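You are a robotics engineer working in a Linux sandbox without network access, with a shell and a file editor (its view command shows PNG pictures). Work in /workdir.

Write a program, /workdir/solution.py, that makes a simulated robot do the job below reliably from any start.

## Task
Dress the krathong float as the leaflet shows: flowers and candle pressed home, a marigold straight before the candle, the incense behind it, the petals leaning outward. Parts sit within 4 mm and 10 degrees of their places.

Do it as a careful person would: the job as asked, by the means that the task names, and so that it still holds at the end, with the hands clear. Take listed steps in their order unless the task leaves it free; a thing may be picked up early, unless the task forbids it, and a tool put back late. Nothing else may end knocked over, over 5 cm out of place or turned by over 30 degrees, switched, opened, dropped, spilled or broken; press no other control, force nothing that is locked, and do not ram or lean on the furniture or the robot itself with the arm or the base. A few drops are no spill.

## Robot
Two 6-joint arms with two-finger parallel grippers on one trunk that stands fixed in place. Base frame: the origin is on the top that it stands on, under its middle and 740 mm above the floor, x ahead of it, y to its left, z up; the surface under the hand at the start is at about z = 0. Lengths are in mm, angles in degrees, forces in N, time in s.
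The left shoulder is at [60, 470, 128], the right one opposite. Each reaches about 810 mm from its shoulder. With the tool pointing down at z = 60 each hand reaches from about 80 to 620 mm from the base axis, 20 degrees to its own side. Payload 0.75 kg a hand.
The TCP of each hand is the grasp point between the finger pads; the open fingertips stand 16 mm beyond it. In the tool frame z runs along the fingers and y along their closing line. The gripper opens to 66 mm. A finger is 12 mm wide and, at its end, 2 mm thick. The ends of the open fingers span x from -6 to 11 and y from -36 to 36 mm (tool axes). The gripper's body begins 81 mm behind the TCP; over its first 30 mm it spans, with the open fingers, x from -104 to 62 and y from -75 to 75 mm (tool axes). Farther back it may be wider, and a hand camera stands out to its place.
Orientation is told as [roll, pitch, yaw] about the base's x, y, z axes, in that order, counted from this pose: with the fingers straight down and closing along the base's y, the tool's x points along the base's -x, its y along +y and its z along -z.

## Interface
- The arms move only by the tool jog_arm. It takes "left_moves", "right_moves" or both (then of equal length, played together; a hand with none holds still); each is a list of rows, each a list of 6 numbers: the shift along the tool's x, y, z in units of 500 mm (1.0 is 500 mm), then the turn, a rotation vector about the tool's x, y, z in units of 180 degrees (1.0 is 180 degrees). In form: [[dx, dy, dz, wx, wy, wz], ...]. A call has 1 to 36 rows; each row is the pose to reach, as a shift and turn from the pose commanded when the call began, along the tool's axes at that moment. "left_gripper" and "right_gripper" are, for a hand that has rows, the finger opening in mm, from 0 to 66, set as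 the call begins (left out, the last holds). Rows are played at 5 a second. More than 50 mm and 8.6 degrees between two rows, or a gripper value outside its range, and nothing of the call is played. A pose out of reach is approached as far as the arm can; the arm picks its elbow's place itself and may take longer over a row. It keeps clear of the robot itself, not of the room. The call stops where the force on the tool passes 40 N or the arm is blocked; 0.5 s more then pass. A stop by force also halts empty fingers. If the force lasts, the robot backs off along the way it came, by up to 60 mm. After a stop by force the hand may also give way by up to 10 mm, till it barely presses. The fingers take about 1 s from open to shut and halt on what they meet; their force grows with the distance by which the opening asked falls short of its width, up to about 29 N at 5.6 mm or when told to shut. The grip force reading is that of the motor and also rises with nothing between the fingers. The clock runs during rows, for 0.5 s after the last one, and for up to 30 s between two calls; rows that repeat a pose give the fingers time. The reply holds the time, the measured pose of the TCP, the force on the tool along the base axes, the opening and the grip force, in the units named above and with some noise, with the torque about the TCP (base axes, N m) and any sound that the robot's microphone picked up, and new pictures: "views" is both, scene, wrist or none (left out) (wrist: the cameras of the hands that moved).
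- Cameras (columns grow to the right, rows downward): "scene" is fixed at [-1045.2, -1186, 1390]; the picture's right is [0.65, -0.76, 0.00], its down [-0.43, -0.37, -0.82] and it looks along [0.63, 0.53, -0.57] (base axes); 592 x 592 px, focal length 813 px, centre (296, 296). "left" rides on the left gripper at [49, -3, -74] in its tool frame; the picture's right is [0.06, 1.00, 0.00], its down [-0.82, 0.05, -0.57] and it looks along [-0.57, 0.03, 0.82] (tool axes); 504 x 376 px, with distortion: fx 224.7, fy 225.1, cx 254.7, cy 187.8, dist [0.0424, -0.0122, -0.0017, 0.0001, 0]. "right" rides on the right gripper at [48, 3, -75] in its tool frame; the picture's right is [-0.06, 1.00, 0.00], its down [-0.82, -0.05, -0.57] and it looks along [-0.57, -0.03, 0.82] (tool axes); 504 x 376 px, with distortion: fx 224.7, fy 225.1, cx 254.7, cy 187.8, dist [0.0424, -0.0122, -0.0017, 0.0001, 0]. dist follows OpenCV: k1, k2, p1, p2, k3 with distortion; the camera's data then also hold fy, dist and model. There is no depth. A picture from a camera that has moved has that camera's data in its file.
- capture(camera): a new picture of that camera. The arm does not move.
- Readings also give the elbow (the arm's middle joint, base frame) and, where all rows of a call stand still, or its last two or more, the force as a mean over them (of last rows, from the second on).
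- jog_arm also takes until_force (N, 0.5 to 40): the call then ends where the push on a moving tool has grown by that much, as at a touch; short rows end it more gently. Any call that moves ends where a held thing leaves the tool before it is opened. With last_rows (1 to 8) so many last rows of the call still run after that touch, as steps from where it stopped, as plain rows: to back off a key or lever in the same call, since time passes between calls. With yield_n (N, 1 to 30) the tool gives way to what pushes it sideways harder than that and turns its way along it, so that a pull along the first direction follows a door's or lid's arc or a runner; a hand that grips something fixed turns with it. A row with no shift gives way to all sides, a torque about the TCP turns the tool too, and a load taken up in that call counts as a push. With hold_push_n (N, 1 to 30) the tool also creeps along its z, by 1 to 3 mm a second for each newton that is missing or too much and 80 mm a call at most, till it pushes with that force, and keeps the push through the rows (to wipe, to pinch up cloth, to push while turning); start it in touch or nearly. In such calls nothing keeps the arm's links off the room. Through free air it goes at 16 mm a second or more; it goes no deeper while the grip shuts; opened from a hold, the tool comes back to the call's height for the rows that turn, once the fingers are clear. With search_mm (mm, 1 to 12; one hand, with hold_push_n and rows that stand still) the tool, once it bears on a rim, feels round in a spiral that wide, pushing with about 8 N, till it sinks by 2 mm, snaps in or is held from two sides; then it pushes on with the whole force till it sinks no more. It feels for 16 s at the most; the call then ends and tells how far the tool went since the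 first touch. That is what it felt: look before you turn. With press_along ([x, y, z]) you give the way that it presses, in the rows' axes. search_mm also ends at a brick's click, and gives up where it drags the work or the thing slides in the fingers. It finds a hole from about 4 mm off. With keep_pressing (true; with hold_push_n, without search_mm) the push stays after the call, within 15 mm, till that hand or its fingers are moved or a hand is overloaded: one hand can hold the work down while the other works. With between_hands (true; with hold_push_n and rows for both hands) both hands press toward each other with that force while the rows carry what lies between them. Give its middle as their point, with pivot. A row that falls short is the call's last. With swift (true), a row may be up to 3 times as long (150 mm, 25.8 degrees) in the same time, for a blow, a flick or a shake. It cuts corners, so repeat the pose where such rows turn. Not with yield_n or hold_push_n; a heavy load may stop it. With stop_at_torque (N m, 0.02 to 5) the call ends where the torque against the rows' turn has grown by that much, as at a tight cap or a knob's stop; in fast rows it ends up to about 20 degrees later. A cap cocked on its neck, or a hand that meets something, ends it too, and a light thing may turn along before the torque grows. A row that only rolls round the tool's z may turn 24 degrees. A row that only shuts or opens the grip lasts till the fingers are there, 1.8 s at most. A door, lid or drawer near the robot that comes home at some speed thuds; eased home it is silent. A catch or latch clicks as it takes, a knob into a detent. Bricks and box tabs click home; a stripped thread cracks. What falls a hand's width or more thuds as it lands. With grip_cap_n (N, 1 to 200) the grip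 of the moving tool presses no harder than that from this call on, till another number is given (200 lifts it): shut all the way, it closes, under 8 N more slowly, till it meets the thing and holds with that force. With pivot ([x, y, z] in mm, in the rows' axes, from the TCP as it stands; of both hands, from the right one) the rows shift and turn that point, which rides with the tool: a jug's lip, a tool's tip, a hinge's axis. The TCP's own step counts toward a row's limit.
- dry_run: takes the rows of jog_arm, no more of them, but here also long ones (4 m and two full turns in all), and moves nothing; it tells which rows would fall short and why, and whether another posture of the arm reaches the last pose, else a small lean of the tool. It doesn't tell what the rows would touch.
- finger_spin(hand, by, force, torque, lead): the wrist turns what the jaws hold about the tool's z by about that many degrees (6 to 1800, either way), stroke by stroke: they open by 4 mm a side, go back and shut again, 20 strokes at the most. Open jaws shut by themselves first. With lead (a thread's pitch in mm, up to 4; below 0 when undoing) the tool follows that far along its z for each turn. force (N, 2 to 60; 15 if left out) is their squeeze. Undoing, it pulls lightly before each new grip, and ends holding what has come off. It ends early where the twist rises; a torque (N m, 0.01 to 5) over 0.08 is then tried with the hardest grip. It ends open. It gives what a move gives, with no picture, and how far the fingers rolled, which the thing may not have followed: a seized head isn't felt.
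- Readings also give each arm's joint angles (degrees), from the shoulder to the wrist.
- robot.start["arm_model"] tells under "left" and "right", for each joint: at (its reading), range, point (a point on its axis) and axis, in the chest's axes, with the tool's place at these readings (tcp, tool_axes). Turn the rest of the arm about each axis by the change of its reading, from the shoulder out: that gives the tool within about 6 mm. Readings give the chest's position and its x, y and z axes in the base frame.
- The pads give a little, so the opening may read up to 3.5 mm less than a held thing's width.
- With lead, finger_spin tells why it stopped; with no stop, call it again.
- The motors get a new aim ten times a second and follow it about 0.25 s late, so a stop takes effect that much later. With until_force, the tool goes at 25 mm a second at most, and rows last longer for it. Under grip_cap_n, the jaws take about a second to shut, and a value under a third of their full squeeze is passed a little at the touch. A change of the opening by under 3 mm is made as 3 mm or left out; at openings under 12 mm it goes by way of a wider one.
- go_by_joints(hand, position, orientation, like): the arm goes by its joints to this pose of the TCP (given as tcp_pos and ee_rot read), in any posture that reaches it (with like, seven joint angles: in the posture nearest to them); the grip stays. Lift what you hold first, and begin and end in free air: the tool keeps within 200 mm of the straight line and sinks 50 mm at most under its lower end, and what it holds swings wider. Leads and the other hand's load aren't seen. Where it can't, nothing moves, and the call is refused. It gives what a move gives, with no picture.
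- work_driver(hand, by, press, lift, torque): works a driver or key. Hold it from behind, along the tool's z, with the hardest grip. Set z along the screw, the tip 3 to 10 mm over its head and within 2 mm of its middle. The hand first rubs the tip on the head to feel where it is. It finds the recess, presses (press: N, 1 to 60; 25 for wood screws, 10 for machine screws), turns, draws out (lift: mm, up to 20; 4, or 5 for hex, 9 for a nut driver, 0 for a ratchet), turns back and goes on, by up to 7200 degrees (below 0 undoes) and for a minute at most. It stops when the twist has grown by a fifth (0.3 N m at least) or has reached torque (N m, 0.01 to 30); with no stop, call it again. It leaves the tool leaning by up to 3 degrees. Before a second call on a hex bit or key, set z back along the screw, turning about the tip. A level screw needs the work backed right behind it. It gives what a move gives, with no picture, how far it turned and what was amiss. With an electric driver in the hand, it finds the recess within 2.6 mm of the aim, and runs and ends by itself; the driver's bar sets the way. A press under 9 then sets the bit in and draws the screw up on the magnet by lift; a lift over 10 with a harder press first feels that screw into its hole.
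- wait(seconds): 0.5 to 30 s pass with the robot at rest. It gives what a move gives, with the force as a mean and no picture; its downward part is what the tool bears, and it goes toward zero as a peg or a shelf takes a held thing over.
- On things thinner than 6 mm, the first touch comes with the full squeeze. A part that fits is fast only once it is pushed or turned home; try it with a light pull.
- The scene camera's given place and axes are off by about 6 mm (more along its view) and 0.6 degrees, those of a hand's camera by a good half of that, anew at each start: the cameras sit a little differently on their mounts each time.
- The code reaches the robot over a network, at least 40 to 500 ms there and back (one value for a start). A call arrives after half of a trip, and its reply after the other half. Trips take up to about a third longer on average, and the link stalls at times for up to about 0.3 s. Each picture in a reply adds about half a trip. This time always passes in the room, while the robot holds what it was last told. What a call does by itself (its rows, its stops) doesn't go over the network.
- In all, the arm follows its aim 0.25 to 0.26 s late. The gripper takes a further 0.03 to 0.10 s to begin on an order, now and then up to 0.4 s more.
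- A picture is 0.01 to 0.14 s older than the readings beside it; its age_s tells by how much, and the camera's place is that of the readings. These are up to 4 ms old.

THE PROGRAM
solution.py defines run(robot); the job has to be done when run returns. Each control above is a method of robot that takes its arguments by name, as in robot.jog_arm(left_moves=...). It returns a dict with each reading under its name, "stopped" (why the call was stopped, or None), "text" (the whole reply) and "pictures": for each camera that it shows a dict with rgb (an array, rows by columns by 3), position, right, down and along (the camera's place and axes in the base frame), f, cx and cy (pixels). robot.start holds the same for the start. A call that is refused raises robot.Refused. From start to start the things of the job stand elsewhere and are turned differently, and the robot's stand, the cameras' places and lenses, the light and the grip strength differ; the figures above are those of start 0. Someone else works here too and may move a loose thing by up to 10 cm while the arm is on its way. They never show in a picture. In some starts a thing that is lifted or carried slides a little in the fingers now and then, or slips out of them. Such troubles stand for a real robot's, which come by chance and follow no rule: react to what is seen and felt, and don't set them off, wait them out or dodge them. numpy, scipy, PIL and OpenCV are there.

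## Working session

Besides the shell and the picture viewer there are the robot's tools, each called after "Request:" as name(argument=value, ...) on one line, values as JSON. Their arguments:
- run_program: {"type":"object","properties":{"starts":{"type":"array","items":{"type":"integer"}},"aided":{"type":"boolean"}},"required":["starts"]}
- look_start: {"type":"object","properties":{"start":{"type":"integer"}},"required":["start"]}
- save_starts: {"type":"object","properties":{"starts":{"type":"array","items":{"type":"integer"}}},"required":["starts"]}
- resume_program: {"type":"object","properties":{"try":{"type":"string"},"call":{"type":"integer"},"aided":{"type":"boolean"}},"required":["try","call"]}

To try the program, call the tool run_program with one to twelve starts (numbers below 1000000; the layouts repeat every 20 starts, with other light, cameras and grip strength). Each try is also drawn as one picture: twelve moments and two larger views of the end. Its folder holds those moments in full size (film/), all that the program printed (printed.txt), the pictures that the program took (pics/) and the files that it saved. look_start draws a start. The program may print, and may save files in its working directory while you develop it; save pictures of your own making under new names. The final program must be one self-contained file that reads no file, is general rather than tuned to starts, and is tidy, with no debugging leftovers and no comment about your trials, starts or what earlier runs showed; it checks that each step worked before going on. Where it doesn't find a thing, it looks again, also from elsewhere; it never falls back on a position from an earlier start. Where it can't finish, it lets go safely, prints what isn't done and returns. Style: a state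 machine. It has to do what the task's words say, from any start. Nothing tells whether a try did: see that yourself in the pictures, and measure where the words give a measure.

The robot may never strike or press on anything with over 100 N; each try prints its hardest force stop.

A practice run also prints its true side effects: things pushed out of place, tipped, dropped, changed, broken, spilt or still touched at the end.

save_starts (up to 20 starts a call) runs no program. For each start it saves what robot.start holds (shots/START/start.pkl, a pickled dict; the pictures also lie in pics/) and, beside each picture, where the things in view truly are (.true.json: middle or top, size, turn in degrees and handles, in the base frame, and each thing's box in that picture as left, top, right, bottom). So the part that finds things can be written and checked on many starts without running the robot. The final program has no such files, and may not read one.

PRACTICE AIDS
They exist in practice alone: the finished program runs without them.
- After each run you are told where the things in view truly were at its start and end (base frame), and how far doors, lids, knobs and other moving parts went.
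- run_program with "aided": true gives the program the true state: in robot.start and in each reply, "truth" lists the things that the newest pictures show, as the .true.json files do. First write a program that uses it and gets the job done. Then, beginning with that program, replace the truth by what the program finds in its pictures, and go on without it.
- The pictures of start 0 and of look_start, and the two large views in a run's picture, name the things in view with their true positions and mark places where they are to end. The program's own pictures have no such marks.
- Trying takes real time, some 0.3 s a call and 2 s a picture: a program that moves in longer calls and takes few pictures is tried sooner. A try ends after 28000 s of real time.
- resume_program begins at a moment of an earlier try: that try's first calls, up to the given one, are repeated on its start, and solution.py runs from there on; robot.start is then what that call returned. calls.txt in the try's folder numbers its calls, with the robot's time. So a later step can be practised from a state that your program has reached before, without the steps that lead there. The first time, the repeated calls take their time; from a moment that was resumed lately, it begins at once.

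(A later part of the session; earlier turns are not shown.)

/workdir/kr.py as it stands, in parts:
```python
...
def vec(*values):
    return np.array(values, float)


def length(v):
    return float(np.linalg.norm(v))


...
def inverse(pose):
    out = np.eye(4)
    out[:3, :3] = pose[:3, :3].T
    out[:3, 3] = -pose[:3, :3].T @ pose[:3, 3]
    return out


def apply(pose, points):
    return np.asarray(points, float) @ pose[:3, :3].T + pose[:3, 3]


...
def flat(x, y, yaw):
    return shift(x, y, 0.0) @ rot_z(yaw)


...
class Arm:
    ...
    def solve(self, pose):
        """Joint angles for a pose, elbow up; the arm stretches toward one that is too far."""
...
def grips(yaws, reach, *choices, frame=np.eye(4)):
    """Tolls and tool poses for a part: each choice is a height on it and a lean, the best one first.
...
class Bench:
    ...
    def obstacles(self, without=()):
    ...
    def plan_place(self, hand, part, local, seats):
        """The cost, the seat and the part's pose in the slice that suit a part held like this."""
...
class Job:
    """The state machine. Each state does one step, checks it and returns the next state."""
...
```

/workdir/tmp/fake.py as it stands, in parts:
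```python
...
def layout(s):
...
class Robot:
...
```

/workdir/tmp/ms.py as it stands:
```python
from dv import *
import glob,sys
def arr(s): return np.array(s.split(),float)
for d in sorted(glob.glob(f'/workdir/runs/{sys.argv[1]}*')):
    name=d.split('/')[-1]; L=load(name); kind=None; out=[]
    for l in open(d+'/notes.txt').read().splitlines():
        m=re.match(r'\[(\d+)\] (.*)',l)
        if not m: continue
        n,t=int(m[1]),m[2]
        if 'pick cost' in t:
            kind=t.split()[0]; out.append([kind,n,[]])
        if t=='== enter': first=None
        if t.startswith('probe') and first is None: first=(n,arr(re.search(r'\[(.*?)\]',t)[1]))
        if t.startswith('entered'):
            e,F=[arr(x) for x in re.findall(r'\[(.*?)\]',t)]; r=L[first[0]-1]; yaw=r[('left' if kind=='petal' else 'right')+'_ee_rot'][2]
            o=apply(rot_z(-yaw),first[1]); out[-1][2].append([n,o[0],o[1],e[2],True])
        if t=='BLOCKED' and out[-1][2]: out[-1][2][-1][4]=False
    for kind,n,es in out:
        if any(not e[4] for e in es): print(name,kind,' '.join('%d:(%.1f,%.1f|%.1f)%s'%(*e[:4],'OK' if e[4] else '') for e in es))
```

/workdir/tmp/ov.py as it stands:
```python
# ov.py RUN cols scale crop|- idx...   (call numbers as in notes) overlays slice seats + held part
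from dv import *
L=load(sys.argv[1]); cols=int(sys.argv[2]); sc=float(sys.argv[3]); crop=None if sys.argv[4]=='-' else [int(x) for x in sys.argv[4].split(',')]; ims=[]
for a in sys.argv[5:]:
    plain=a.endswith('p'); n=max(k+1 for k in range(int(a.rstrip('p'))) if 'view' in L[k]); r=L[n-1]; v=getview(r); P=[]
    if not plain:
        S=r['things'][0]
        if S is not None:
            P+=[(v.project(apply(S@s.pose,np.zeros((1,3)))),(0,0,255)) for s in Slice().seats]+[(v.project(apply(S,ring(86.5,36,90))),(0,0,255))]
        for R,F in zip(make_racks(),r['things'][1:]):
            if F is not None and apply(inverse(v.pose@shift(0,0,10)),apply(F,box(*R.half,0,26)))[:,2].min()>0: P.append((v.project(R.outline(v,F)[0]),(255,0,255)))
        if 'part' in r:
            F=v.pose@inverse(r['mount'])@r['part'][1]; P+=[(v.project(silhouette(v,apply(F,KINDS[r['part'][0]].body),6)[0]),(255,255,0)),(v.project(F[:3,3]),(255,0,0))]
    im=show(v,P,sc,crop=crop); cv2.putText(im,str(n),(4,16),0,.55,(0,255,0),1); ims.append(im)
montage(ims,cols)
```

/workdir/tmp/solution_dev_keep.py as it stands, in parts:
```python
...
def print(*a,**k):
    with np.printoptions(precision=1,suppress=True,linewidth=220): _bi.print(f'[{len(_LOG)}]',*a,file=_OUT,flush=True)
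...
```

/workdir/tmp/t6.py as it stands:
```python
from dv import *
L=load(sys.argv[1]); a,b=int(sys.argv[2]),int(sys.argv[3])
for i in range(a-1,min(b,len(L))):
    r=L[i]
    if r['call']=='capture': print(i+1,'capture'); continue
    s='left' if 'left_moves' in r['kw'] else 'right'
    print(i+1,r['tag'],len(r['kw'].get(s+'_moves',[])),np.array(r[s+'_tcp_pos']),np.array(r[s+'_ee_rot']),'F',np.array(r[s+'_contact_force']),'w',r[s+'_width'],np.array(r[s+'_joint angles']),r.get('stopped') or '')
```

Request:
run_program(starts=[164,110,112,118], aided=true)

```text
start 164: the program ran to its end; ended at 414 s after 301 calls; force stops 0; side effects: none; picture: runs/076_start164/film.png
truly, at the start (base frame, mm): banana trunk slice middle [357.0, 110.0, 18.0], turned -7.0 degrees; folded leaf petal middle [154.0, 364.0, 50.0], turned -73.0 degrees; folded leaf petal middle [180.0, 277.0, 50.0], turned -73.0 degrees; folded leaf petal middle [210.0, 380.0, 50.0], turned -73.0 degrees; folded leaf petal middle [236.0, 294.0, 50.0], turned -73.0 degrees; folded leaf petal middle [266.0, 397.0, 50.0], turned -73.0 degrees; folded leaf petal middle [291.0, 310.0, 50.0], turned -73.0 degrees; folded leaf petal middle [321.0, 413.0, 50.0], turned -73.0 degrees; folded leaf petal middle [347.0, 327.0, 50.0], turned -73.0 degrees; incense stick middle [262.0, -271.0, 74.0], turned -100.0 degrees; incense stick middle [312.0, -279.0, 74.0], turned -100.0 degrees; incense stick middle [361.0, -288.0, 74.0], turned -100.0 degrees; marigold flower middle [248.0, -35.0, 28.0], turned -113.0 degrees; globe amaranth flower middle [226.0, -86.0, 27.0], turned -113.0 degrees; marigold flower middle [298.0, -56.0, 28.0], turned -113.0 degrees; globe amaranth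 flower middle [277.0, -107.0, 27.0], turned -113.0 degrees
truly, at the end (base frame, mm): banana trunk slice middle [262.0, 79.0, 18.0], turned -21.0 degrees; folded leaf petal middle [154.0, 364.0, 50.0], turned -73.0 degrees; folded leaf petal middle [180.0, 277.0, 50.0], turned -73.0 degrees; folded leaf petal middle [210.0, 380.0, 50.0], turned -73.0 degrees; folded leaf petal middle [236.0, 294.0, 50.0], turned -73.0 degrees; folded leaf petal middle [266.0, 397.0, 50.0], turned -73.0 degrees; folded leaf petal middle [291.0, 310.0, 50.0], turned -73.0 degrees; folded leaf petal middle [321.0, 413.0, 50.0], turned -73.0 degrees; folded leaf petal middle [347.0, 327.0, 50.0], turned -73.0 degrees; incense stick middle [269.0, 90.0, 39.0], turned -144.0 degrees; incense stick middle [282.0, 80.0, 84.0], turned -168.0 degrees; incense stick middle [245.0, 96.0, 84.0], turned 136.0 degrees; marigold flower middle [247.0, -35.0, 28.0], turned -113.0 degrees; globe amaranth flower middle [226.0, -86.0, 27.0], turned -113.0 degrees; marigold flower middle [298.0, -57.0, 28.0], turned -113.0 degrees; globe amaranth flower middle [277.0, -107.0, 27.0], turned -113.0 degrees
[301] Not done: 4 x amaranth not set in the slice.
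[301] Not done: 8 x petal not set in the slice.

start 110: the program ran to its end; ended at 283 s after 161 calls; force stops 0; side effects: none; picture: runs/076_start110/film.png
truly, at the start (base frame, mm): banana trunk slice middle [222.0, -13.0, 18.0], turned 89.0 degrees; folded leaf petal middle [328.0, 276.0, 50.0], turned -99.0 degrees; folded leaf petal middle [314.0, 187.0, 50.0], turned -99.0 degrees; folded leaf petal middle [385.0, 268.0, 50.0], turned -99.0 degrees; folded leaf petal middle [372.0, 179.0, 50.0], turned -99.0 degrees; folded leaf petal middle [429.0, 170.0, 50.0], turned -99.0 degrees; folded leaf petal middle [486.0, 161.0, 50.0], turned -99.0 degrees; incense stick middle [368.0, -369.0, 74.0], turned -63.0 degrees; incense stick middle [413.0, -346.0, 74.0], turned -63.0 degrees; incense stick middle [458.0, -323.0, 74.0], turned -63.0 degrees; marigold flower middle [282.0, -180.0, 28.0], turned -79.0 degrees; globe amaranth flower middle [293.0, -234.0, 27.0], turned -79.0 degrees; marigold flower middle [336.0, -170.0, 28.0], turned -79.0 degrees; globe amaranth flower middle [347.0, -223.0, 27.0], turned -79.0 degrees; marigold flower middle [390.0, -159.0, 28.0], turned -79.0 degrees; globe amaranth flower middle [400.0, -213.0, 27.0], turned -79.0 degrees
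truly, at the end (base frame, mm): banana trunk slice middle [223.0, -14.0, 18.0], turned 89.0 degrees; folded leaf petal middle [328.0, 276.0, 50.0], turned -99.0 degrees; folded leaf petal middle [314.0, 187.0, 50.0], turned -99.0 degrees; folded leaf petal middle [385.0, 268.0, 50.0], turned -99.0 degrees; folded leaf petal middle [372.0, 179.0, 50.0], turned -99.0 degrees; folded leaf petal middle [442.0, 259.0, 50.0], turned -99.0 degrees; folded leaf petal middle [429.0, 170.0, 50.0], turned -99.0 degrees; folded leaf petal middle [500.0, 250.0, 50.0], turned -99.0 degrees; folded leaf petal middle [486.0, 161.0, 50.0], turned -99.0 degrees; incense stick middle [213.0, -35.0, 84.0], turned 141.0 degrees; incense stick middle [208.0, -12.0, 84.0], turned 95.0 degrees; incense stick middle [213.0, 8.0, 84.0], turned 69.0 degrees; marigold flower middle [282.0, -180.0, 28.0], turned -79.0 degrees; globe amaranth flower middle [293.0, -234.0, 27.0], turned -79.0 degrees; marigold flower middle [336.0, -170.0, 28.0], turned -79.0 degrees; globe amaranth flower middle [347.0, -223.0, 27.0], turned -79.0 degrees
[161] Not done: 4 x amaranth not set in the slice.
[161] Not done: 8 x petal not set in the slice.

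start 112: the program ran to its end; ended at 298 s after 175 calls; force stops 0; side effects: none; picture: runs/076_start112/film.png
truly, at the start (base frame, mm): banana trunk slice middle [404.0, 121.0, 18.0], turned 151.0 degrees; folded leaf petal middle [269.0, 394.0, 50.0], turned -87.0 degrees; folded leaf petal middle [274.0, 304.0, 50.0], turned -87.0 degrees; folded leaf petal middle [327.0, 397.0, 50.0], turned -87.0 degrees; folded leaf petal middle [331.0, 307.0, 50.0], turned -87.0 degrees; folded leaf petal middle [385.0, 400.0, 50.0], turned -87.0 degrees; folded leaf petal middle [389.0, 310.0, 50.0], turned -87.0 degrees; folded leaf petal middle [443.0, 402.0, 50.0], turned -87.0 degrees; folded leaf petal middle [447.0, 313.0, 50.0], turned -87.0 degrees; incense stick middle [237.0, -242.0, 74.0], turned -89.0 degrees; incense stick middle [287.0, -241.0, 74.0], turned -89.0 degrees; incense stick middle [337.0, -241.0, 74.0], turned -89.0 degrees; marigold flower middle [296.0, -73.0, 28.0], turned -80.0 degrees; globe amaranth flower middle [305.0, -127.0, 27.0], turned -80.0 degrees; marigold flower middle [350.0, -63.0, 28.0], turned -80.0 degrees; globe amaranth flower middle [359.0, -117.0, 27.0], turned -80.0 degrees
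truly, at the end (base frame, mm): banana trunk slice middle [250.0, 39.0, 18.0], turned 127.0 degrees; folded leaf petal middle [269.0, 394.0, 50.0], turned -87.0 degrees; folded leaf petal middle [274.0, 304.0, 50.0], turned -87.0 degrees; folded leaf petal middle [327.0, 397.0, 50.0], turned -87.0 degrees; folded leaf petal middle [331.0, 307.0, 50.0], turned -87.0 degrees; folded leaf petal middle [385.0, 400.0, 50.0], turned -87.0 degrees; folded leaf petal middle [389.0, 310.0, 50.0], turned -87.0 degrees; folded leaf petal middle [443.0, 402.0, 50.0], turned -87.0 degrees; folded leaf petal middle [447.0, 313.0, 50.0], turned -87.0 degrees; incense stick middle [236.0, 30.0, 84.0], turned 82.0 degrees; incense stick middle [229.0, 47.0, 84.0], turned 53.0 degrees; incense stick middle [250.0, 21.0, 84.0], turned 140.0 degrees; marigold flower middle [296.0, -73.0, 28.0], turned -80.0 degrees; globe amaranth flower middle [305.0, -127.0, 27.0], turned -80.0 degrees; marigold flower middle [350.0, -63.0, 28.0], turned -80.0 degrees; globe amaranth flower middle [359.0, -117.0, 27.0], turned -80.0 degrees
[175] Not done: 4 x amaranth not set in the slice.
[175] Not done: 8 x petal not set in the slice.

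start 118: the program ran to its end; ended at 317 s after 191 calls; force stops 0; side effects: none; picture: runs/076_start118/film.png
truly, at the start (base frame, mm): banana trunk slice middle [193.0, 91.0, 18.0], turned -69.0 degrees; folded leaf petal middle [182.0, 396.0, 50.0], turned -84.0 degrees; folded leaf petal middle [191.0, 307.0, 50.0], turned -84.0 degrees; folded leaf petal middle [240.0, 402.0, 50.0], turned -84.0 degrees; folded leaf petal middle [249.0, 313.0, 50.0], turned -84.0 degrees; folded leaf petal middle [298.0, 408.0, 50.0], turned -84.0 degrees; folded leaf petal middle [307.0, 318.0, 50.0], turned -84.0 degrees; folded leaf petal middle [355.0, 414.0, 50.0], turned -84.0 degrees; folded leaf petal middle [364.0, 324.0, 50.0], turned -84.0 degrees; incense stick middle [192.0, -291.0, 74.0], turned -127.0 degrees; incense stick middle [232.0, -321.0, 74.0], turned -127.0 degrees; incense stick middle [272.0, -351.0, 74.0], turned -127.0 degrees; marigold flower middle [162.0, -81.0, 28.0], turned -88.0 degrees; globe amaranth flower middle [165.0, -136.0, 27.0], turned -88.0 degrees; marigold flower middle [217.0, -79.0, 28.0], turned -88.0 degrees; globe amaranth flower middle [220.0, -134.0, 27.0], turned -88.0 degrees
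truly, at the end (base frame, mm): banana trunk slice middle [240.0, 63.0, 18.0], turned -65.0 degrees; folded leaf petal middle [182.0, 396.0, 50.0], turned -84.0 degrees; folded leaf petal middle [191.0, 307.0, 50.0], turned -84.0 degrees; folded leaf petal middle [240.0, 402.0, 50.0], turned -84.0 degrees; folded leaf petal middle [249.0, 313.0, 50.0], turned -84.0 degrees; folded leaf petal middle [298.0, 408.0, 50.0], turned -84.0 degrees; folded leaf petal middle [307.0, 318.0, 50.0], turned -84.0 degrees; folded leaf petal middle [355.0, 414.0, 50.0], turned -84.0 degrees; folded leaf petal middle [364.0, 324.0, 50.0], turned -84.0 degrees; incense stick middle [246.0, 85.0, 84.0], turned 52.0 degrees; incense stick middle [260.0, 70.0, 84.0], turned 89.0 degrees; incense stick middle [258.0, 55.0, 84.0], turned 64.0 degrees; marigold flower middle [162.0, -81.0, 28.0], turned -88.0 degrees; globe amaranth flower middle [165.0, -136.0, 27.0], turned -88.0 degrees; marigold flower middle [217.0, -79.0, 28.0], turned -88.0 degrees; globe amaranth flower middle [220.0, -134.0, 27.0], turned -88.0 degrees
[191] Not done: 4 x amaranth not set in the slice.
[191] Not done: 8 x petal not set in the slice.
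```

```bash
cd /workdir/tmp && python ms.py 076; for d in ../runs/076_*; do echo $d; grep -E "TROUBLE|LOST|PUSH|END|refasten|after |press .*None" $d/notes.txt | cut -c1-120; done; grep -E "pick cost|place cost|entered|swing|sunk|width|press|after " ../runs/076_start164/notes.txt | cut -c1-130 | sed -n 8,90p
```

```text
076_start112 incense 93:(0.9,1.5|-0.2) 104:(-0.2,1.7|-6.7)OK
076_start118 incense 123:(0.3,1.5|-0.1) 134:(-0.3,-2.4|-1.1) 144:(-0.9,-1.1|-6.2)OK
076_start164 incense 93:(-0.5,0.9|-2.1) 104:(0.7,2.2|-6.4)OK
076_start164 incense 158:(-1.9,1.0|-2.4) 168:(0.2,-0.3|-0.9) 179:(0.2,0.5|-0.3) 191:(0.6,-0.0|-0.3) 203:(1.2,1.4|-1.2) 213:(1.4,-2.8|-0.5) 227:(1.5,-1.8|-1.4) 238:(-0.2,0.7|-2.0) 248:(-0.3,-0.0|-1.1) 260:(1.0,1.6|-1.3) 269:(-1.4,-0.5|-4.7) 281:(-1.5,-0.2|-5.2)OK
../runs/076_start110
[65] after True 1.0
[91] after True 0.89
[117] after True 1.0
[145] after True 0.98
[145] == refasten
[145] PUSH 0.3
[150] press 7 [ 3.9 -0.7 -0.8 -0.4 -1.1  0. ] [-2.4 -4.2  8.8] False None
[151] press 11 [ 4.2 -0.1 -0.9 -0.3 -1.4  0.1] [-3.1 -3.3 13.2] False None
[152] press 15 [ 4.5  0.6 -0.8 -0.3 -1.8  0.3] [-3.1 -4.3 17. ] False None
[153] press 19 [ 4.4  0.6 -0.9 -0.3 -1.9  0.3] [-0.9 -0.7 21.4] False None
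[154] press 23 [ 4.4  0.6 -1.  -0.4 -1.9  0.3] [-1.5 -1.5 26.3] False None
[155] press 27 [ 4.4  0.7 -1.  -0.3 -1.9  0.3] [-3.4 -4.7 27.3] False None
[156] press 31 [ 0.1  1.  -1.7 -0.6 -1.6  0.9] [-4.3 -4.6 31.7] True None
[161] after True 0.79
[161] END [False, False, False, False]
../runs/076_start112
[74] after True 1.0
[112] after True 0.95
[138] after True 0.88
[164] after True 0.94
[164] == refasten
[164] PUSH 0.71
[169] press 7 [ 6.4 -4.1 -0.9 -1.  -2.8  0.2] [ 2.2  1.6 12.5] False None
[170] press 11 [ 11.1 -10.3 -21.5  -4.2  -3.8   0.5] [0.3 1.5 2.5] True None
[175] after True 0.98
[175] END [False, False, False, False]
../runs/076_start118
[74] after True 1.0
[102] after True 0.87
[152] after True 0.95
[180] after True 0.93
[180] == refasten
[180] PUSH 0.3
[185] press 7 [-1.9  0.2 -0.2  0.   0.5  0. ] [-1.8 -4.1  9.5] False None
[186] press 11 [-1.  -1.  -1.   0.   0.8 -0.2] [-1.  -4.7 10.7] True None
[191] after True 0.97
[191] END [False, False, False, False]
../runs/076_start164
[74] after True 0.99
[112] after True 0.89
[139] after True 0.74
[289] after True 0.96
[289] == refasten
[289] PUSH 0.3
[294] press 7 [ 0.  -1.8 -0.6 -0.4  0.1 -0.1] [-0.7 -2.8  9. ] False None
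[295] press 11 [-0.9 -2.7 -3.  -0.9  0.4 -0.3] [-0.3 -1.9  9.6] True None
[296] TROUBLE the right arm stopped: stopped in row 7 (right hand): the held thing left the tool; the commanded pose is 
[301] END [True, False, False, False]
[74] after True 0.99
[74] incense pick cost 0.14 [ 348.8 -286.6    4. ] [  21.5   14.8  101.2   18.9   85.4 -141.6] 91.12
[80] width 3.6 [ 0.2  0.6 -0.5 -0.3  0.9 -0.7]
[83] place cost 0.12 seat 11 [ 80.8  39.3  54.6 -24.1  69.6  58. ]
[93] entered [-0.3  1.5 -2.1] [-1.2 -2.6  6. ]
[93] swing -2.86
[104] entered [-0.1  0.7 -6.4] [-1.4 -3.8  1. ]
[105] sunk -9.99 [0.5 5.5 0.9] 3.6
[106] sunk -13.35 [1.9 5.8 0.8] 3.6
[107] sunk -20.62 [-0.7  0.6  3.2] 3.6
[107] == press
[108] press 7 [  0.1  -2.3 -16.4   0.3   2.2  -1.6] [ 0.1 -7.   7.4] False -22.5
[112] after True 0.89
[112] incense pick cost 1.59 [ 297.4 -274.3    4. ] [  28.4    9.9  108.3   17.3   84.5 -146.1] 91.12
[118] width 3.4 [-0.1  0.5 -1.7 -1.1  1.6  0.1]
[121] place cost 1.57 seat 9 [ 62.6  37.7  57.8  24.2  66.5 -56.3]
[131] entered [-0.9  0.4 -4.2] [1.1 1.6 2.9]
[132] sunk -7.57 [-0.2  1.3  2.1] 3.4
[133] sunk -9.99 [0.2 1.7 2.8] 3.6
[134] sunk -21.45 [-0.5  1.4  2.1] 3.6
[134] == press
[135] press 7 [ -0.9  -1.5 -20.   -1.   -0.9   0.7] [-4.1 -2.8  6.6] False -24.26
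[139] after True 0.74
[139] incense pick cost 4.99 [ 246.1 -264.3    4. ] [  34.2    3.6  116.9   19.4   80.9 -142.5] 91.12
[145] width 3.4 [ 1.2  0.5 -1.  -1.   1.1 -0.2]
[148] place cost 4.55 seat 10 [ 63.4  45.7  43.   26.4  79.2 -66.9]
[158] entered [-0.4  0.8 -2.4] [3.  5.  6.6]
[158] swing 0.83
[168] entered [ 0.1  1.4 -0.9] [1.6 3.  6.7]
[168] swing 1.06
[179] entered [ 0.1  1.7 -0.3] [4.5 9.  8.6]
[179] swing 1.29
[181] place cost 5.03 seat 10 [ 80.2  45.2  44.4 -26.4  78.2  66.9]
[191] entered [ 1.8  1.6 -0.3] [0.4 0.8 5.6]
[191] swing 2.18
[203] entered [ 2.1  2.4 -1.2] [-1.8 -9.4  5.7]
[203] swing 2.75
[213] entered [ 2.5 -1.2 -0.5] [ -2.  -10.9   4.4]
[213] swing 2.06
[217] place cost 5.44 seat 10 [ 63.   45.8  43.6  26.5  78.8 -67.5]
[227] entered [-1.1  4.6 -1.4] [0.9 3.1 6.7]
[227] swing 4.35
[238] entered [-2.3  2.9 -2. ] [ 4.  10.2  9.4]
[238] swing 3.65
[248] entered [ 0.7  2.  -1.1] [3.1 6.7 5.9]
[248] swing 1.17
[250] place cost 6.43 seat 10 [ 63.4  45.6  44.6  26.5  77.9 -67.5]
[260] entered [-3.2  0.9 -1.3] [ 0.5 -0.1  6. ]
[260] swing 2.72
[269] entered [-3.5  3.5 -4.7] [ 4.2 12.6  6.3]
[270] sunk -7.11 [ 3.2 12.5  5.8] 3.8
[271] sunk -7.54 [-0.8 -2.9  1.9] 3.6
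[272] sunk -9.38 [0.9 4.4 5.1] 3.6
[281] entered [ 1.1 -1.1 -5.2] [ -7.4 -11.7  -2.5]
[282] sunk -10.77 [1.9 4.3 1.1] 3.8
[283] sunk -13.36 [2.1 3.5 0.5] 3.8
[284] sunk -22.4 [4.1 9.5 3.9] 3.8
[284] == press
[285] press 7 [ -0.5  -4.6 -23.2  -2.1  -1.2   0.2] [0.5 3.7 7.2] False -28.21
[289] after True 0.96
[294] press 7 [ 0.  -1.8 -0.6 -0.4  0.1 -0.1] [-0.7 -2.8  9. ] False None
[295] press 11 [-0.9 -2.7 -3.  -0.9  0.4 -0.3] [-0.3 -1.9  9.6] True None
```

```bash
cd /workdir/tmp && cat fake.py; cat lay.py | head -30; grep -E "drag|^\[[0-9]+\] slice " ../runs/076_start164/notes.txt | head -20 | cut -c1-100; grep -E "drag" ../runs/074_start164/notes.txt ../runs/072_start164/notes.txt
```

```text
# planner check without pictures: python fake.py [starts]
from dv import *
import kr,time,itertools,traceback
T=pickle.load(open('/workdir/tmp/truth.pkl','rb'))
def layout(s):
    out={}
    t=[x for x in T[s] if 'slice' in x['name']][0]; out['slice']=flat(*t['centre'][:2],t['yaw'])
    for R,names in zip(make_racks(),(('marigold','amaranth'),('incense',),('petal',))):
        ts=[(n,x) for x in T[s] for n in names if n in x['name'] and x['tilt']<20]
        if not ts: out[R.name]=out['flower rack']@shift(30,-150,0); continue
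        yaw=np.median([x['yaw'] for n,x in ts])+90; best=None
        for p in R.parts:
            if p.kind.name!=ts[0][0]: continue
            c=vec(0,0,42) if p.kind.name!='petal' else vec(7,0,42)
            F=flat(0,0,yaw); F[:2,3]=np.array(ts[0][1]['centre'][:2])-apply(F@p.local,c)[:2]
            e=sum(min(length(apply(F@q.local,c)[:2]-x['centre'][:2]) for q in R.parts if q.kind.name==n) for n,x in ts)+abs(F[0,3]-330)*.01
            if best is None or e<best[0]: best=(e,F)
        out[R.name]=best[1]
    return out
class Robot:
    class Refused(Exception): pass
    def __init__(s,n): s.start=pickle.load(open(f'/workdir/shots/{n}/start.pkl','rb')); s.rep=dict(s.start); s.rows=0; s.calls=0; s.pics=0
    def jog_arm(s,**kw):
        side='left' if 'left_moves' in kw else 'right'; h=s.job.hands[side]; r=np.array(kw[side+'_moves'][-1]); s.rows+=len(kw[side+'_moves'])+3; s.calls+=1
        P=h.command@shift(r[:3]*500)@rot(r[3:]*180); fr=sys._getframe(1); names=[]
        while fr: names.append(fr.f_code.co_name); fr=fr.f_back
        q=h.joints
        for r in np.array(kw[side+'_moves']): d=h.solve(h.command@shift(r[:3]*500)@rot(r[3:]*180))-q; q=q+np.sign(d)*np.maximum(np.abs(d)-PLAY,0)
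        if 'bear' in names: q=h.solve(sys._getframe(names.index('bear')+1).f_locals['path'][-1])
        P=h.forward(q); R=dict(s.rep); R[side+'_tcp_pos']=P[:3,3]; R[side+'_ee_rot']=Rotation.from_matrix((P@rot_y(180))[:3,:3]).as_euler('xyz',degrees=True)
        R[side+'_joint angles']=np.insert(q*h.signs,2,0); R['stopped']=None; R['text']='heard: snap' if 'press' in names and 'bear' in names else ''
        g=kw.get(side+'_gripper')
        if g is not None: R[side+'_width']=g if not('pick' in names and 'grip' in names) else np.mean(s.job.kind.widths)
        s.rep=R; return R
class V:
    def __init__(s,h): s.read=h.read; s.pose=h.pose@h.mount; h.robot.pics+=1
    def paint(s,w): pass
def one(n,verbose):
    lay=layout(n%20); rb=Robot(n%20); job=rb.job=Job(rb); log=[]
    if n>=20:
        g=np.random.default_rng(n); lay['slice']=lay['slice']@rot_z(g.uniform(0,360))
        for h in job.hands.values(): h.offsets=g.normal(size=6)*vec(.7,.8,.8,3,2,4)
        d=shift(*g.normal(size=2)*10,0); lay={k:d@v for k,v in lay.items()}
    kr.note=lambda *a: log.append(a)
    Hand.look=lambda h: V(h); Hand.find_fingers=Hand.calibrate=lambda *a: None; kr.table_colour=lambda v:1
    def track(t,h,v,*a):
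        if t.pose is None: t.pose=lay[t.name]
        return True
    Thing.track=track; Thing.candidates=lambda t,v:[lay[t.name]]
    Part.track_in_hand=lambda *a,**k: True; Part.shown=lambda *a:1.; Part.stands=Petal.stands=lambda *a:True; Level.candidates=lambda *a:[]; Rack.rise=lambda *a:0
    if 'patch' in globals(): patch(job)
    t=time.time(); err=''
    try: job.run()
    except Exception as e: err=traceback.format_exc() if not isinstance(e,Trouble) else str(e)
    if verbose:
        for a in log:
            if a[0] not in('creep','==','off','after','moved','sunk','press','width'): print(*a)
    pk=[a[2] for a in log if len(a)>1 and isinstance(a[1],str) and a[1]=='pick cost']; pl=[a[1] for a in log if a[0]=='place cost']; st=[(a[1][:2],round(float(a[4]),1)) for a in log if a[0]=='drag']
    err+=str([str(a[1]) for a in log if a[0]=='TROUBLE'][:2])
    f=lambda x:[round(float(max(x[a:b],default=-1)),1) for a,b in((0,4),(4,8),(8,9),(9,12),(12,20))]
    print(n,st,'pick',f(pk),'place',f(pl),f'{time.time()-t:.0f}s sim{rb.rows/5:.0f} pics{rb.pics}',err)
if __name__=='__main__':
    a=[int(x) for x in sys.argv[1:]] or range(20)
    for n in a: one(n,len(a)==1)
from fake import *
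ims=[]
for n in range(20):
    L=layout(n); im=np.full((230,400,3),255,np.uint8); f=lambda p:(int(200-p[1]*.36),int(215-p[0]*.36))
    for R,c in zip(make_racks(),((0,140,255),(40,60,120),(0,160,0))):
        P=apply(L[R.name],box(*R.half,0,0)[[0,2,6,4]]); cv2.polylines(im,[np.array([f(p) for p in P])],True,c,2)
    S=L['slice']; cv2.circle(im,f(S[:3,3]),32,(0,0,0),1); cv2.line(im,f(S[:3,3]),f(apply(S,vec(0,-89,0))),(0,0,255),1)
    cv2.circle(im,f((0,0)),18,(90,90,90),-1); cv2.circle(im,f((60,-470)),int(545*.36),(255,200,200),1); cv2.circle(im,f((60,470)),int(430*.36),(200,200,255),1)
    cv2.putText(im,f'{n} ({S[0,3]:.0f},{S[1,3]:.0f})',(4,14),0,.45,(0,0,0),1); cv2.rectangle(im,(0,0),(399,229),(200,200,200)); ims.append(im)
montage(ims,4)
[7] slice [348.3 110.8] -7.8 trim [-8.3  2.3 -2.2] n 274 doubt [1.08, 1.05, 0.73, 0.35, 0.35, 0.15]
[9] slice [354.9 113.8] -7.4 trim [-10.7   3.2  -1. ] n 294 doubt [0.73, 0.59, 0.55, 0.26, 0.25, 0.1
[11] slice [349.5 113.7] -6.9 trim [-7.6  1.9 -1.2] n 230 doubt [0.7, 0.62, 0.76, 0.24, 0.23, 0.16]
[13] slice [347.1 108.1] -7.4 trim [-5.6  1.4 -2.8] n 297 doubt [0.54, 0.66, 0.47, 0.24, 0.25, 0.12]
[15] slice [349.6 109.3] -7.7 trim [-9.7  2.7 -2.1] n 312 doubt [0.71, 0.73, 0.29, 0.29, 0.29, 0.1]
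[17] slice [362.  116.7] -5.8 trim [-0.1 -0.1  0.1] n 254 doubt [1.01, 1.01, 0.72, 0.31, 0.31, 0.15]
[28] slice [356.2 128.6] -5.9 trim [ 4.3 -1.3  2.9] n 221 doubt [1.24, 1.07, 1.15, 0.39, 0.36, 0.19]
[30] slice [357.1 129.8] -4.7 trim [-0.2 -1.4  3.1] n 238 doubt [0.46, 0.64, 0.67, 0.22, 0.23, 0.15]
[32] slice [352.4 130.7] -5.0 trim [-1.  -1.2  3.4] n 213 doubt [0.86, 0.65, 0.88, 0.3, 0.27, 0.21]
[34] slice [347.5 127.6] -8.3 trim [ 5.5 -0.5  3.6] n 142 doubt [1.25, 0.95, 1.42, 0.32, 0.3, 0.29]
[36] slice [352.1 129.3] -5.4 trim [ 3.6 -1.3  3.3] n 248 doubt [0.61, 0.39, 0.54, 0.23, 0.25, 0.15]
[38] slice [344.3 116.1] -7.1 trim [-0.9  0.7  0.1] n 218 doubt [1.05, 0.94, 0.86, 0.32, 0.29, 0.19]
[42] drag slice [-124.3   -6.1    0. ] cost 0.37
[44] slice [342.  114.5] -6.9 trim [0.1 0.1 0.1] n 186 doubt [0.19, 0.21, 0.34, 0.2, 0.18, 0.09]
[51] slice [246.2  86.7] -19.5 trim [0.  0.1 0.2] n 252 doubt [1.09, 1.05, 0.67, 0.33, 0.33, 0.14]
[62] slice [243.6  86.9] -19.3 trim [ 0.2  0.1 -0.1] n 226 doubt [0.35, 0.28, 0.19, 0.18, 0.16, 0.14
[64] slice [243.6  86.9] -19.3 trim [ 0.4  0.1 -0.1] n 232 doubt [0.27, 0.22, 0.16, 0.13, 0.13, 0.12
[67] slice [243.6  86.8] -19.4 trim [ 0.3  0.1 -0.1] n 219 doubt [0.29, 0.22, 0.15, 0.15, 0.14, 0.14
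[74] slice [243.6  86.6] -19.4 trim [ 0.2  0.1 -0. ] n 288 doubt [0.36, 0.27, 0.18, 0.16, 0.16, 0.13
[85] slice [244.9  85.9] -19.4 trim [-0.6 -0.2  0.4] n 237 doubt [0.54, 0.64, 0.35, 0.24, 0.28, 0.2]
../runs/074_start164/notes.txt:[42] drag slice [-128.4   -1.6    0. ] cost 0.4
../runs/074_start164/notes.txt:[430] drag slice [ 0.9 51.1  0. ] cost 0.44
../runs/072_start164/notes.txt:[42] drag slice [-127.4   -2.3    0. ] cost 0.39
../runs/072_start164/notes.txt:[513] drag slice [-0.2 49.9  0. ] cost 0.41
```

View /workdir/runs/076_start164/film.png

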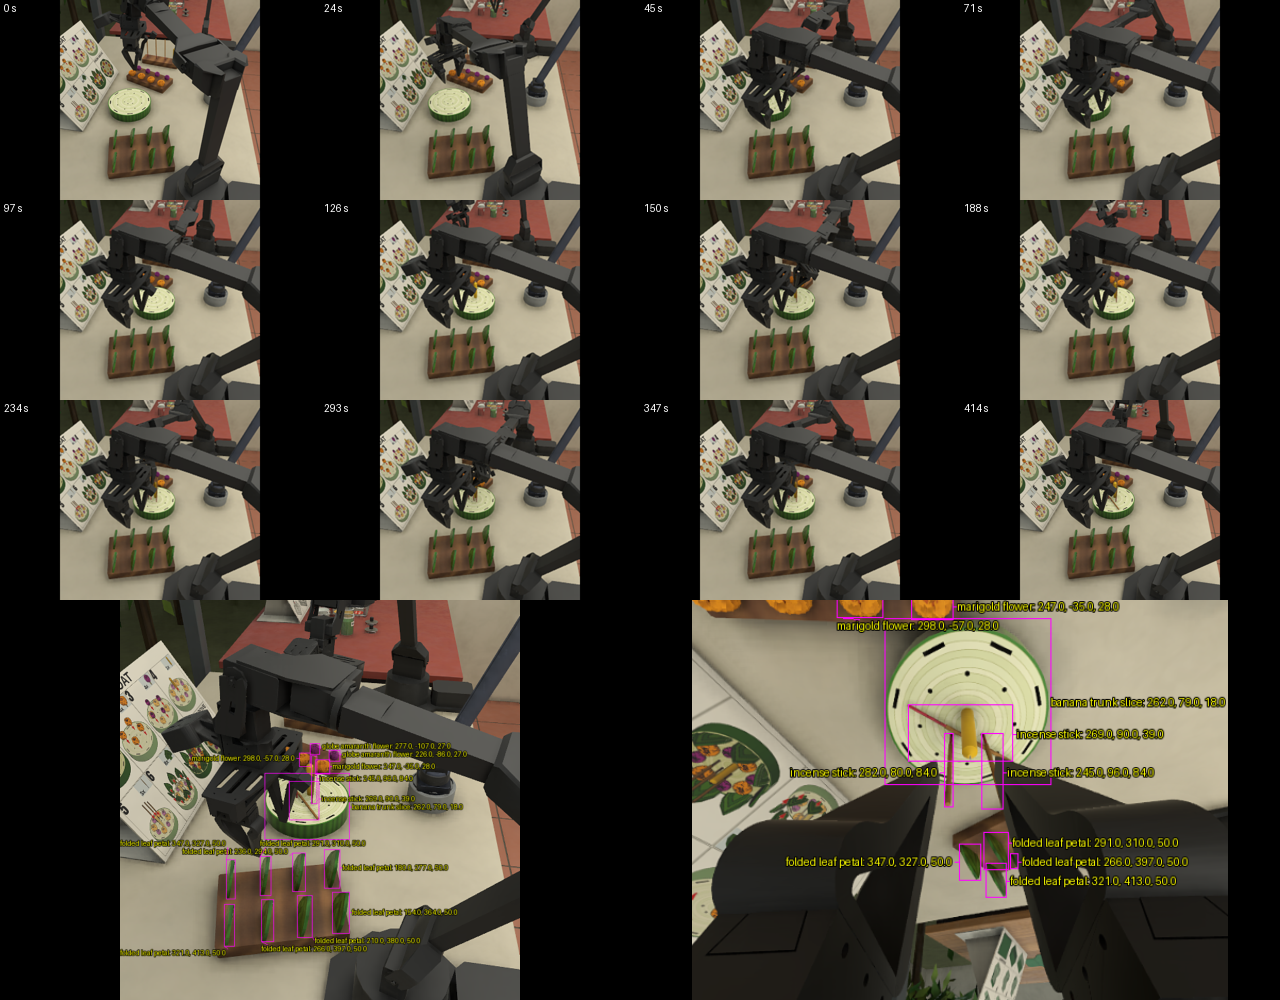

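```bash
cd /workdir/tmp && python ov.py 076_start164 3 0.85 - 279 289 291 299 301 267; python t6.py 076_start164 280 301 | cut -c1-150
```

```text
(640, 1284, 3)
280 capture
281 creep<enter 3 [261.7 108.  112.1] [ -2.4 -26.1 128.7] F [ -7.4 -11.7  -2.5] w 3.8 [ 63.6  48.1   0.   40.6  22.9  78.3 -66.7] 
282 go<sink 1 [261.8 106.3 106.4] [ -1.9 -25.7 128.4] F [1.9 4.3 1.1] w 3.8 [ 63.6  48.1   0.   41.4  22.7  78.1 -66.7] 
283 go<sink 1 [261.2 104.9 103.7] [ -1.4 -25.5 128.2] F [2.1 3.5 0.5] w 3.8 [ 63.6  48.1   0.   41.8  22.7  78.1 -66.7] 
284 go<sink 3 [260.5 104.1  94.6] [ -1.2 -25.1 128.1] F [4.1 9.5 3.9] w 3.8 [ 63.7  48.2   0.   43.4  22.6  76.9 -67.1] 
285 bear<push<press 2 [261.2 103.4  88.9] [ -2.  -23.7 128.7] F [0.5 3.7 7.2] w 3.5 [ 64.1  48.2   0.   44.   20.9  76.2 -67.2] 
286 relax<release<release 7 [260.9 102.8  88. ] [ -1.9 -23.4 128.6] F [1.2 4.4 0.1] w 3.5 [ 64.2  48.2   0.   44.1  20.6  76.3 -67. ] 
287 grip<release<release 2 [261.3 102.9  88. ] [ -1.9 -23.4 128.7] F [4.4 9.7 1.3] w 15.4 [ 64.1  48.2   0.   44.1  20.7  76.2 -67.1] 
288 go<inspect 5 [261.1 102.7 135.4] [ -2.1 -23.6 128.7] F [ -6.3 -12.7  -3.4] w 15.5 [ 64.1  48.4   0.   34.7  20.3  84.6 -63.9] 
289 capture
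290 travel<push_down 14 [247.9  74.6 145.7] [ -2.6 -16.4  84.9] F [ 4.  11.3  1.7] w 3.6 [ 70.4  34.6   0.   56.1   1.6  72.8 -14.4] 
291 capture
292 go<push_down 3 [249.3  75.6 134. ] [ -3.1 -16.9  85. ] F [ 4.1 11.6  1.8] w 3.6 [ 70.4  34.5   0.   58.6   1.3  69.7 -14.4] 
293 creep<push_down 5 [251.2  77.2 133.6] [ -3.5 -17.5  84.7] F [-1.2 -3.9  5.1] w 3.6 [ 70.4  34.5   0.   59.    1.   68.8 -14.1] 
294 bear<push<push_down 2 [251.2  75.4 133. ] [ -3.4 -17.1  84.6] F [-0.7 -2.8  9. ] w 3.6 [ 70.4  34.5   0.   59.    0.9  69.1 -13.9] 
295 bear<push<push_down 2 [250.3  74.5 130.6] [ -3.2 -16.6  84.3] F [-0.3 -1.9  9.6] w 5.3 [ 70.4  34.6   0.   59.1   0.9  69.4 -13.6] 
296 relax<push_down 7 [250.8  73.6 132. ] [ -3.2 -16.5  83.9] F [1.6 3.8 3.1] w 3.6 [ 70.4  34.5   0.   59.    0.7  69.8 -13.2] stopped in row 7 (righ
297 relax<recover 7 [248.7  75.3 138.4] [ -2.3 -17.6  83.3] F [ 4.2 10.1  0.5] w 3.6 [ 70.3  33.9   0.   59.    1.7  69.4 -13.1] 
298 grip<recover 2 [248.6  74.3 138.3] [ -2.2 -17.4  83.3] F [ 1.5  3.  -1.6] w 25.6 [ 70.3  33.9   0.   59.    1.8  69.7 -13.1] 
299 go<recover 5 [245.2  73.8 195.6] [ -1.4 -19.1  82.5] F [ -4.9 -10.   -4.1] w 25.6 [ 70.3  32.6   0.   50.5   2.6  77.9 -12.1] 
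300 travel<look_at<find 5 [238.6  25.3 216.9] [ -2.2 -12.8  73.1] F [ 3.9 10.5  2.4] w 25.6 [70.8 26.   0.  56.4 -1.7 84.9 -2.2] 
301 capture
```

View /workdir/tmp/a.jpg

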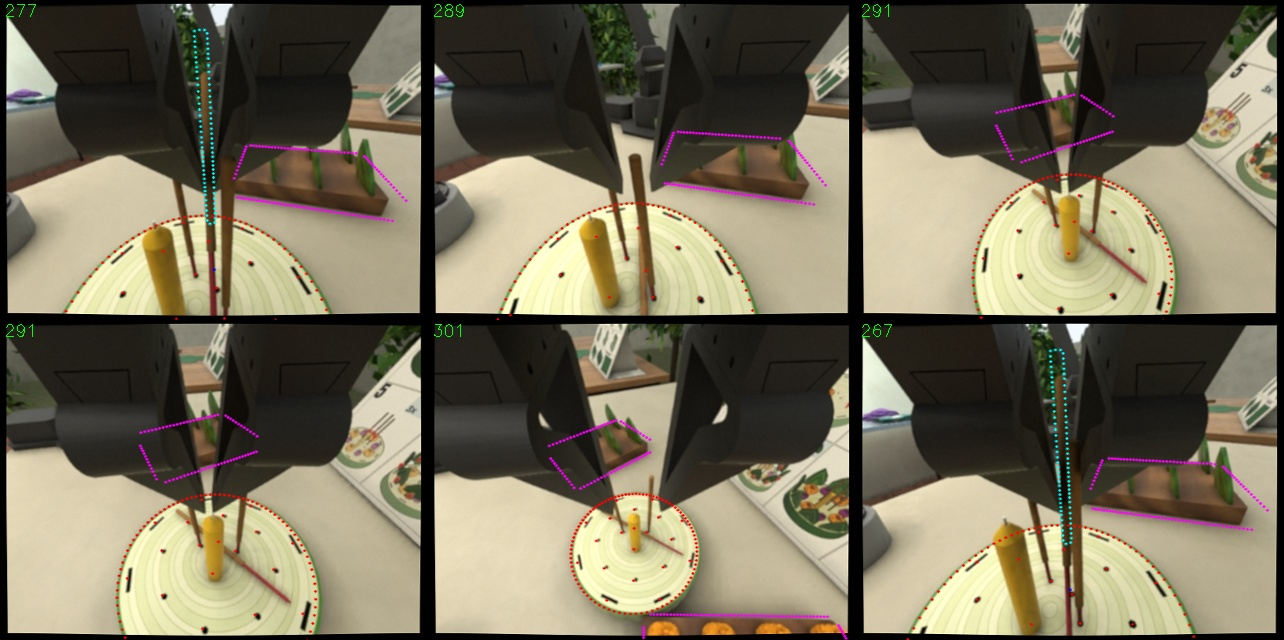

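```bash
cd /workdir/tmp && cat > gp.py <<'EOF'
from fake import *
def bench(n,S):
    rb=Robot(n); job=Job(rb); B=job.bench; lay=layout(n)
    for R in B.racks: R.pose=lay[R.name]
    B.slice.pose=S
    for seat in B.slice.seats[:9]:
        p=next(p for p in B.parts if p.kind.name==seat.kind and p.holder is not B.slice); p.holder,p.local,seat.part=B.slice,seat.home,p
    return job,B
if __name__=='__main__':
  for S in (flat(262,79,-21),flat(239,79,-21),flat(246,87,-19)):
    print('slice',S[:2,3],length((S[:3,3]-vec(60,-470,0))[:2]).round())
    for ch in ((88,28),(106,22),(104,27),(100,30),(98,32),(115,24),(131,14)):
        job,B=bench(4,S); h=job.hands['right']; g=grips([0],3,ch)[0][1]; out=[]
        for k in (11,10,9):
            p=next(p for p in B.parts if p.kind.name=='incense' and p.holder is not B.slice); seat=B.slice.seats[k]
            c,_,home=B.plan_place(h,p,inverse(g),[seat]); P=S@home@g; q=h.solve(P)
            gaps=B.obstacles([p]).gaps(P,15)
            out.append('%.2f (q3 %.0f gap %.1f)'%(c,q[2],np.sort(gaps)[0])); p.holder,p.local,seat.part=B.slice,home,p
        eye=(g@h.mount); t=apply(inverse(eye),np.zeros(3))
        print('  ',ch,' '.join(out),'tip row %.0f'%(188+225*abs(t[1]/t[2])))
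EOF
python gp.py
```

```text
Traceback (most recent call last):
  File "/workdir/tmp/gp.py", line 11, in <module>
    print('slice',S[:2,3],length((S[:3,3]-vec(60,-470,0))[:2]).round())
                          ^^^^^^^^^^^^^^^^^^^^^^^^^^^^^^^^^^^^^^^^^^
AttributeError: 'float' object has no attribute 'round'
```

```bash
cd /workdir/tmp && sed -i 's/length((S\[:3,3\]-vec(60,-470,0))\[:2\]).round()/round(length((S[:3,3]-vec(60,-470,0))[:2]))/' gp.py && python gp.py
```

```text
slice [262.  79.] 585
   (88, 28) 0.10 (q3 58 gap 8.2) 1.71 (q3 55 gap 0.7) 0.35 (q3 57 gap 5.3) tip row 333
   (106, 22) 0.05 (q3 60 gap 15.5) 4.23 (q3 43 gap -0.3) 0.60 (q3 54 gap 4.4) tip row 332
   (104, 27) 0.00 (q3 67 gap 13.8) 1.40 (q3 51 gap 0.6) 0.37 (q3 58 gap 4.7) tip row 345
   (100, 30) 0.00 (q3 72 gap 10.4) 1.00 (q3 55 gap 1.0) 0.34 (q3 57 gap 5.2) tip row 351
   (98, 32) 0.01 (q3 66 gap 9.5) 0.88 (q3 58 gap 1.3) 0.30 (q3 60 gap 4.9) tip row 355
   (115, 24) 0.02 (q3 61 gap 21.7) 3.85 (q3 45 gap -0.2) 0.56 (q3 56 gap 4.1) tip row 345
   (131, 14) 111.69 (q3 11 gap 29.8) 111.69 (q3 20 gap -2.8) 111.69 (q3 11 gap -4.1) tip row 321
slice [239.  79.] 577
   (88, 28) 0.06 (q3 60 gap 8.2) 1.48 (q3 48 gap 3.4) 0.21 (q3 57 gap 6.8) tip row 333
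   (106, 22) 0.01 (q3 63 gap 15.5) 2.45 (q3 44 gap 1.2) 0.39 (q3 59 gap 4.4) tip row 332
   (104, 27) 0.00 (q3 70 gap 13.8) 1.06 (q3 56 gap 0.6) 0.26 (q3 59 gap 5.8) tip row 345
   (100, 30) 0.00 (q3 74 gap 10.4) 0.85 (q3 60 gap 1.0) 0.24 (q3 62 gap 5.2) tip row 351
   (98, 32) 0.01 (q3 63 gap 10.9) 0.70 (q3 57 gap 2.7) 0.19 (q3 59 gap 6.3) tip row 355
   (115, 24) 0.00 (q3 64 gap 21.7) 2.29 (q3 45 gap 1.4) 0.38 (q3 57 gap 5.2) tip row 345
   (131, 14) 102.94 (q3 43 gap 29.8) 111.69 (q3 30 gap -2.6) 99.66 (q3 44 gap 0.1) tip row 321
slice [246.  87.] 587
   (88, 28) 0.13 (q3 57 gap 8.2) 1.78 (q3 53 gap 0.7) 0.39 (q3 56 gap 5.3) tip row 333
   (106, 22) 0.08 (q3 59 gap 15.5) 12.92 (q3 47 gap -2.1) 0.68 (q3 56 gap 3.1) tip row 332
   (104, 27) 0.00 (q3 67 gap 13.8) 1.55 (q3 50 gap 0.6) 0.42 (q3 57 gap 4.7) tip row 345
   (100, 30) 0.00 (q3 71 gap 10.4) 1.07 (q3 54 gap 1.0) 0.37 (q3 61 gap 4.1) tip row 351
   (98, 32) 0.01 (q3 65 gap 9.5) 0.92 (q3 57 gap 1.3) 0.33 (q3 59 gap 4.9) tip row 355
   (115, 24) 0.04 (q3 61 gap 21.7) 8.71 (q3 48 gap -1.3) 0.61 (q3 57 gap 3.1) tip row 345
   (131, 14) 111.69 (q3 11 gap 29.8) 111.69 (q3 11 gap -2.8) 111.69 (q3 11 gap -4.1) tip row 321
```

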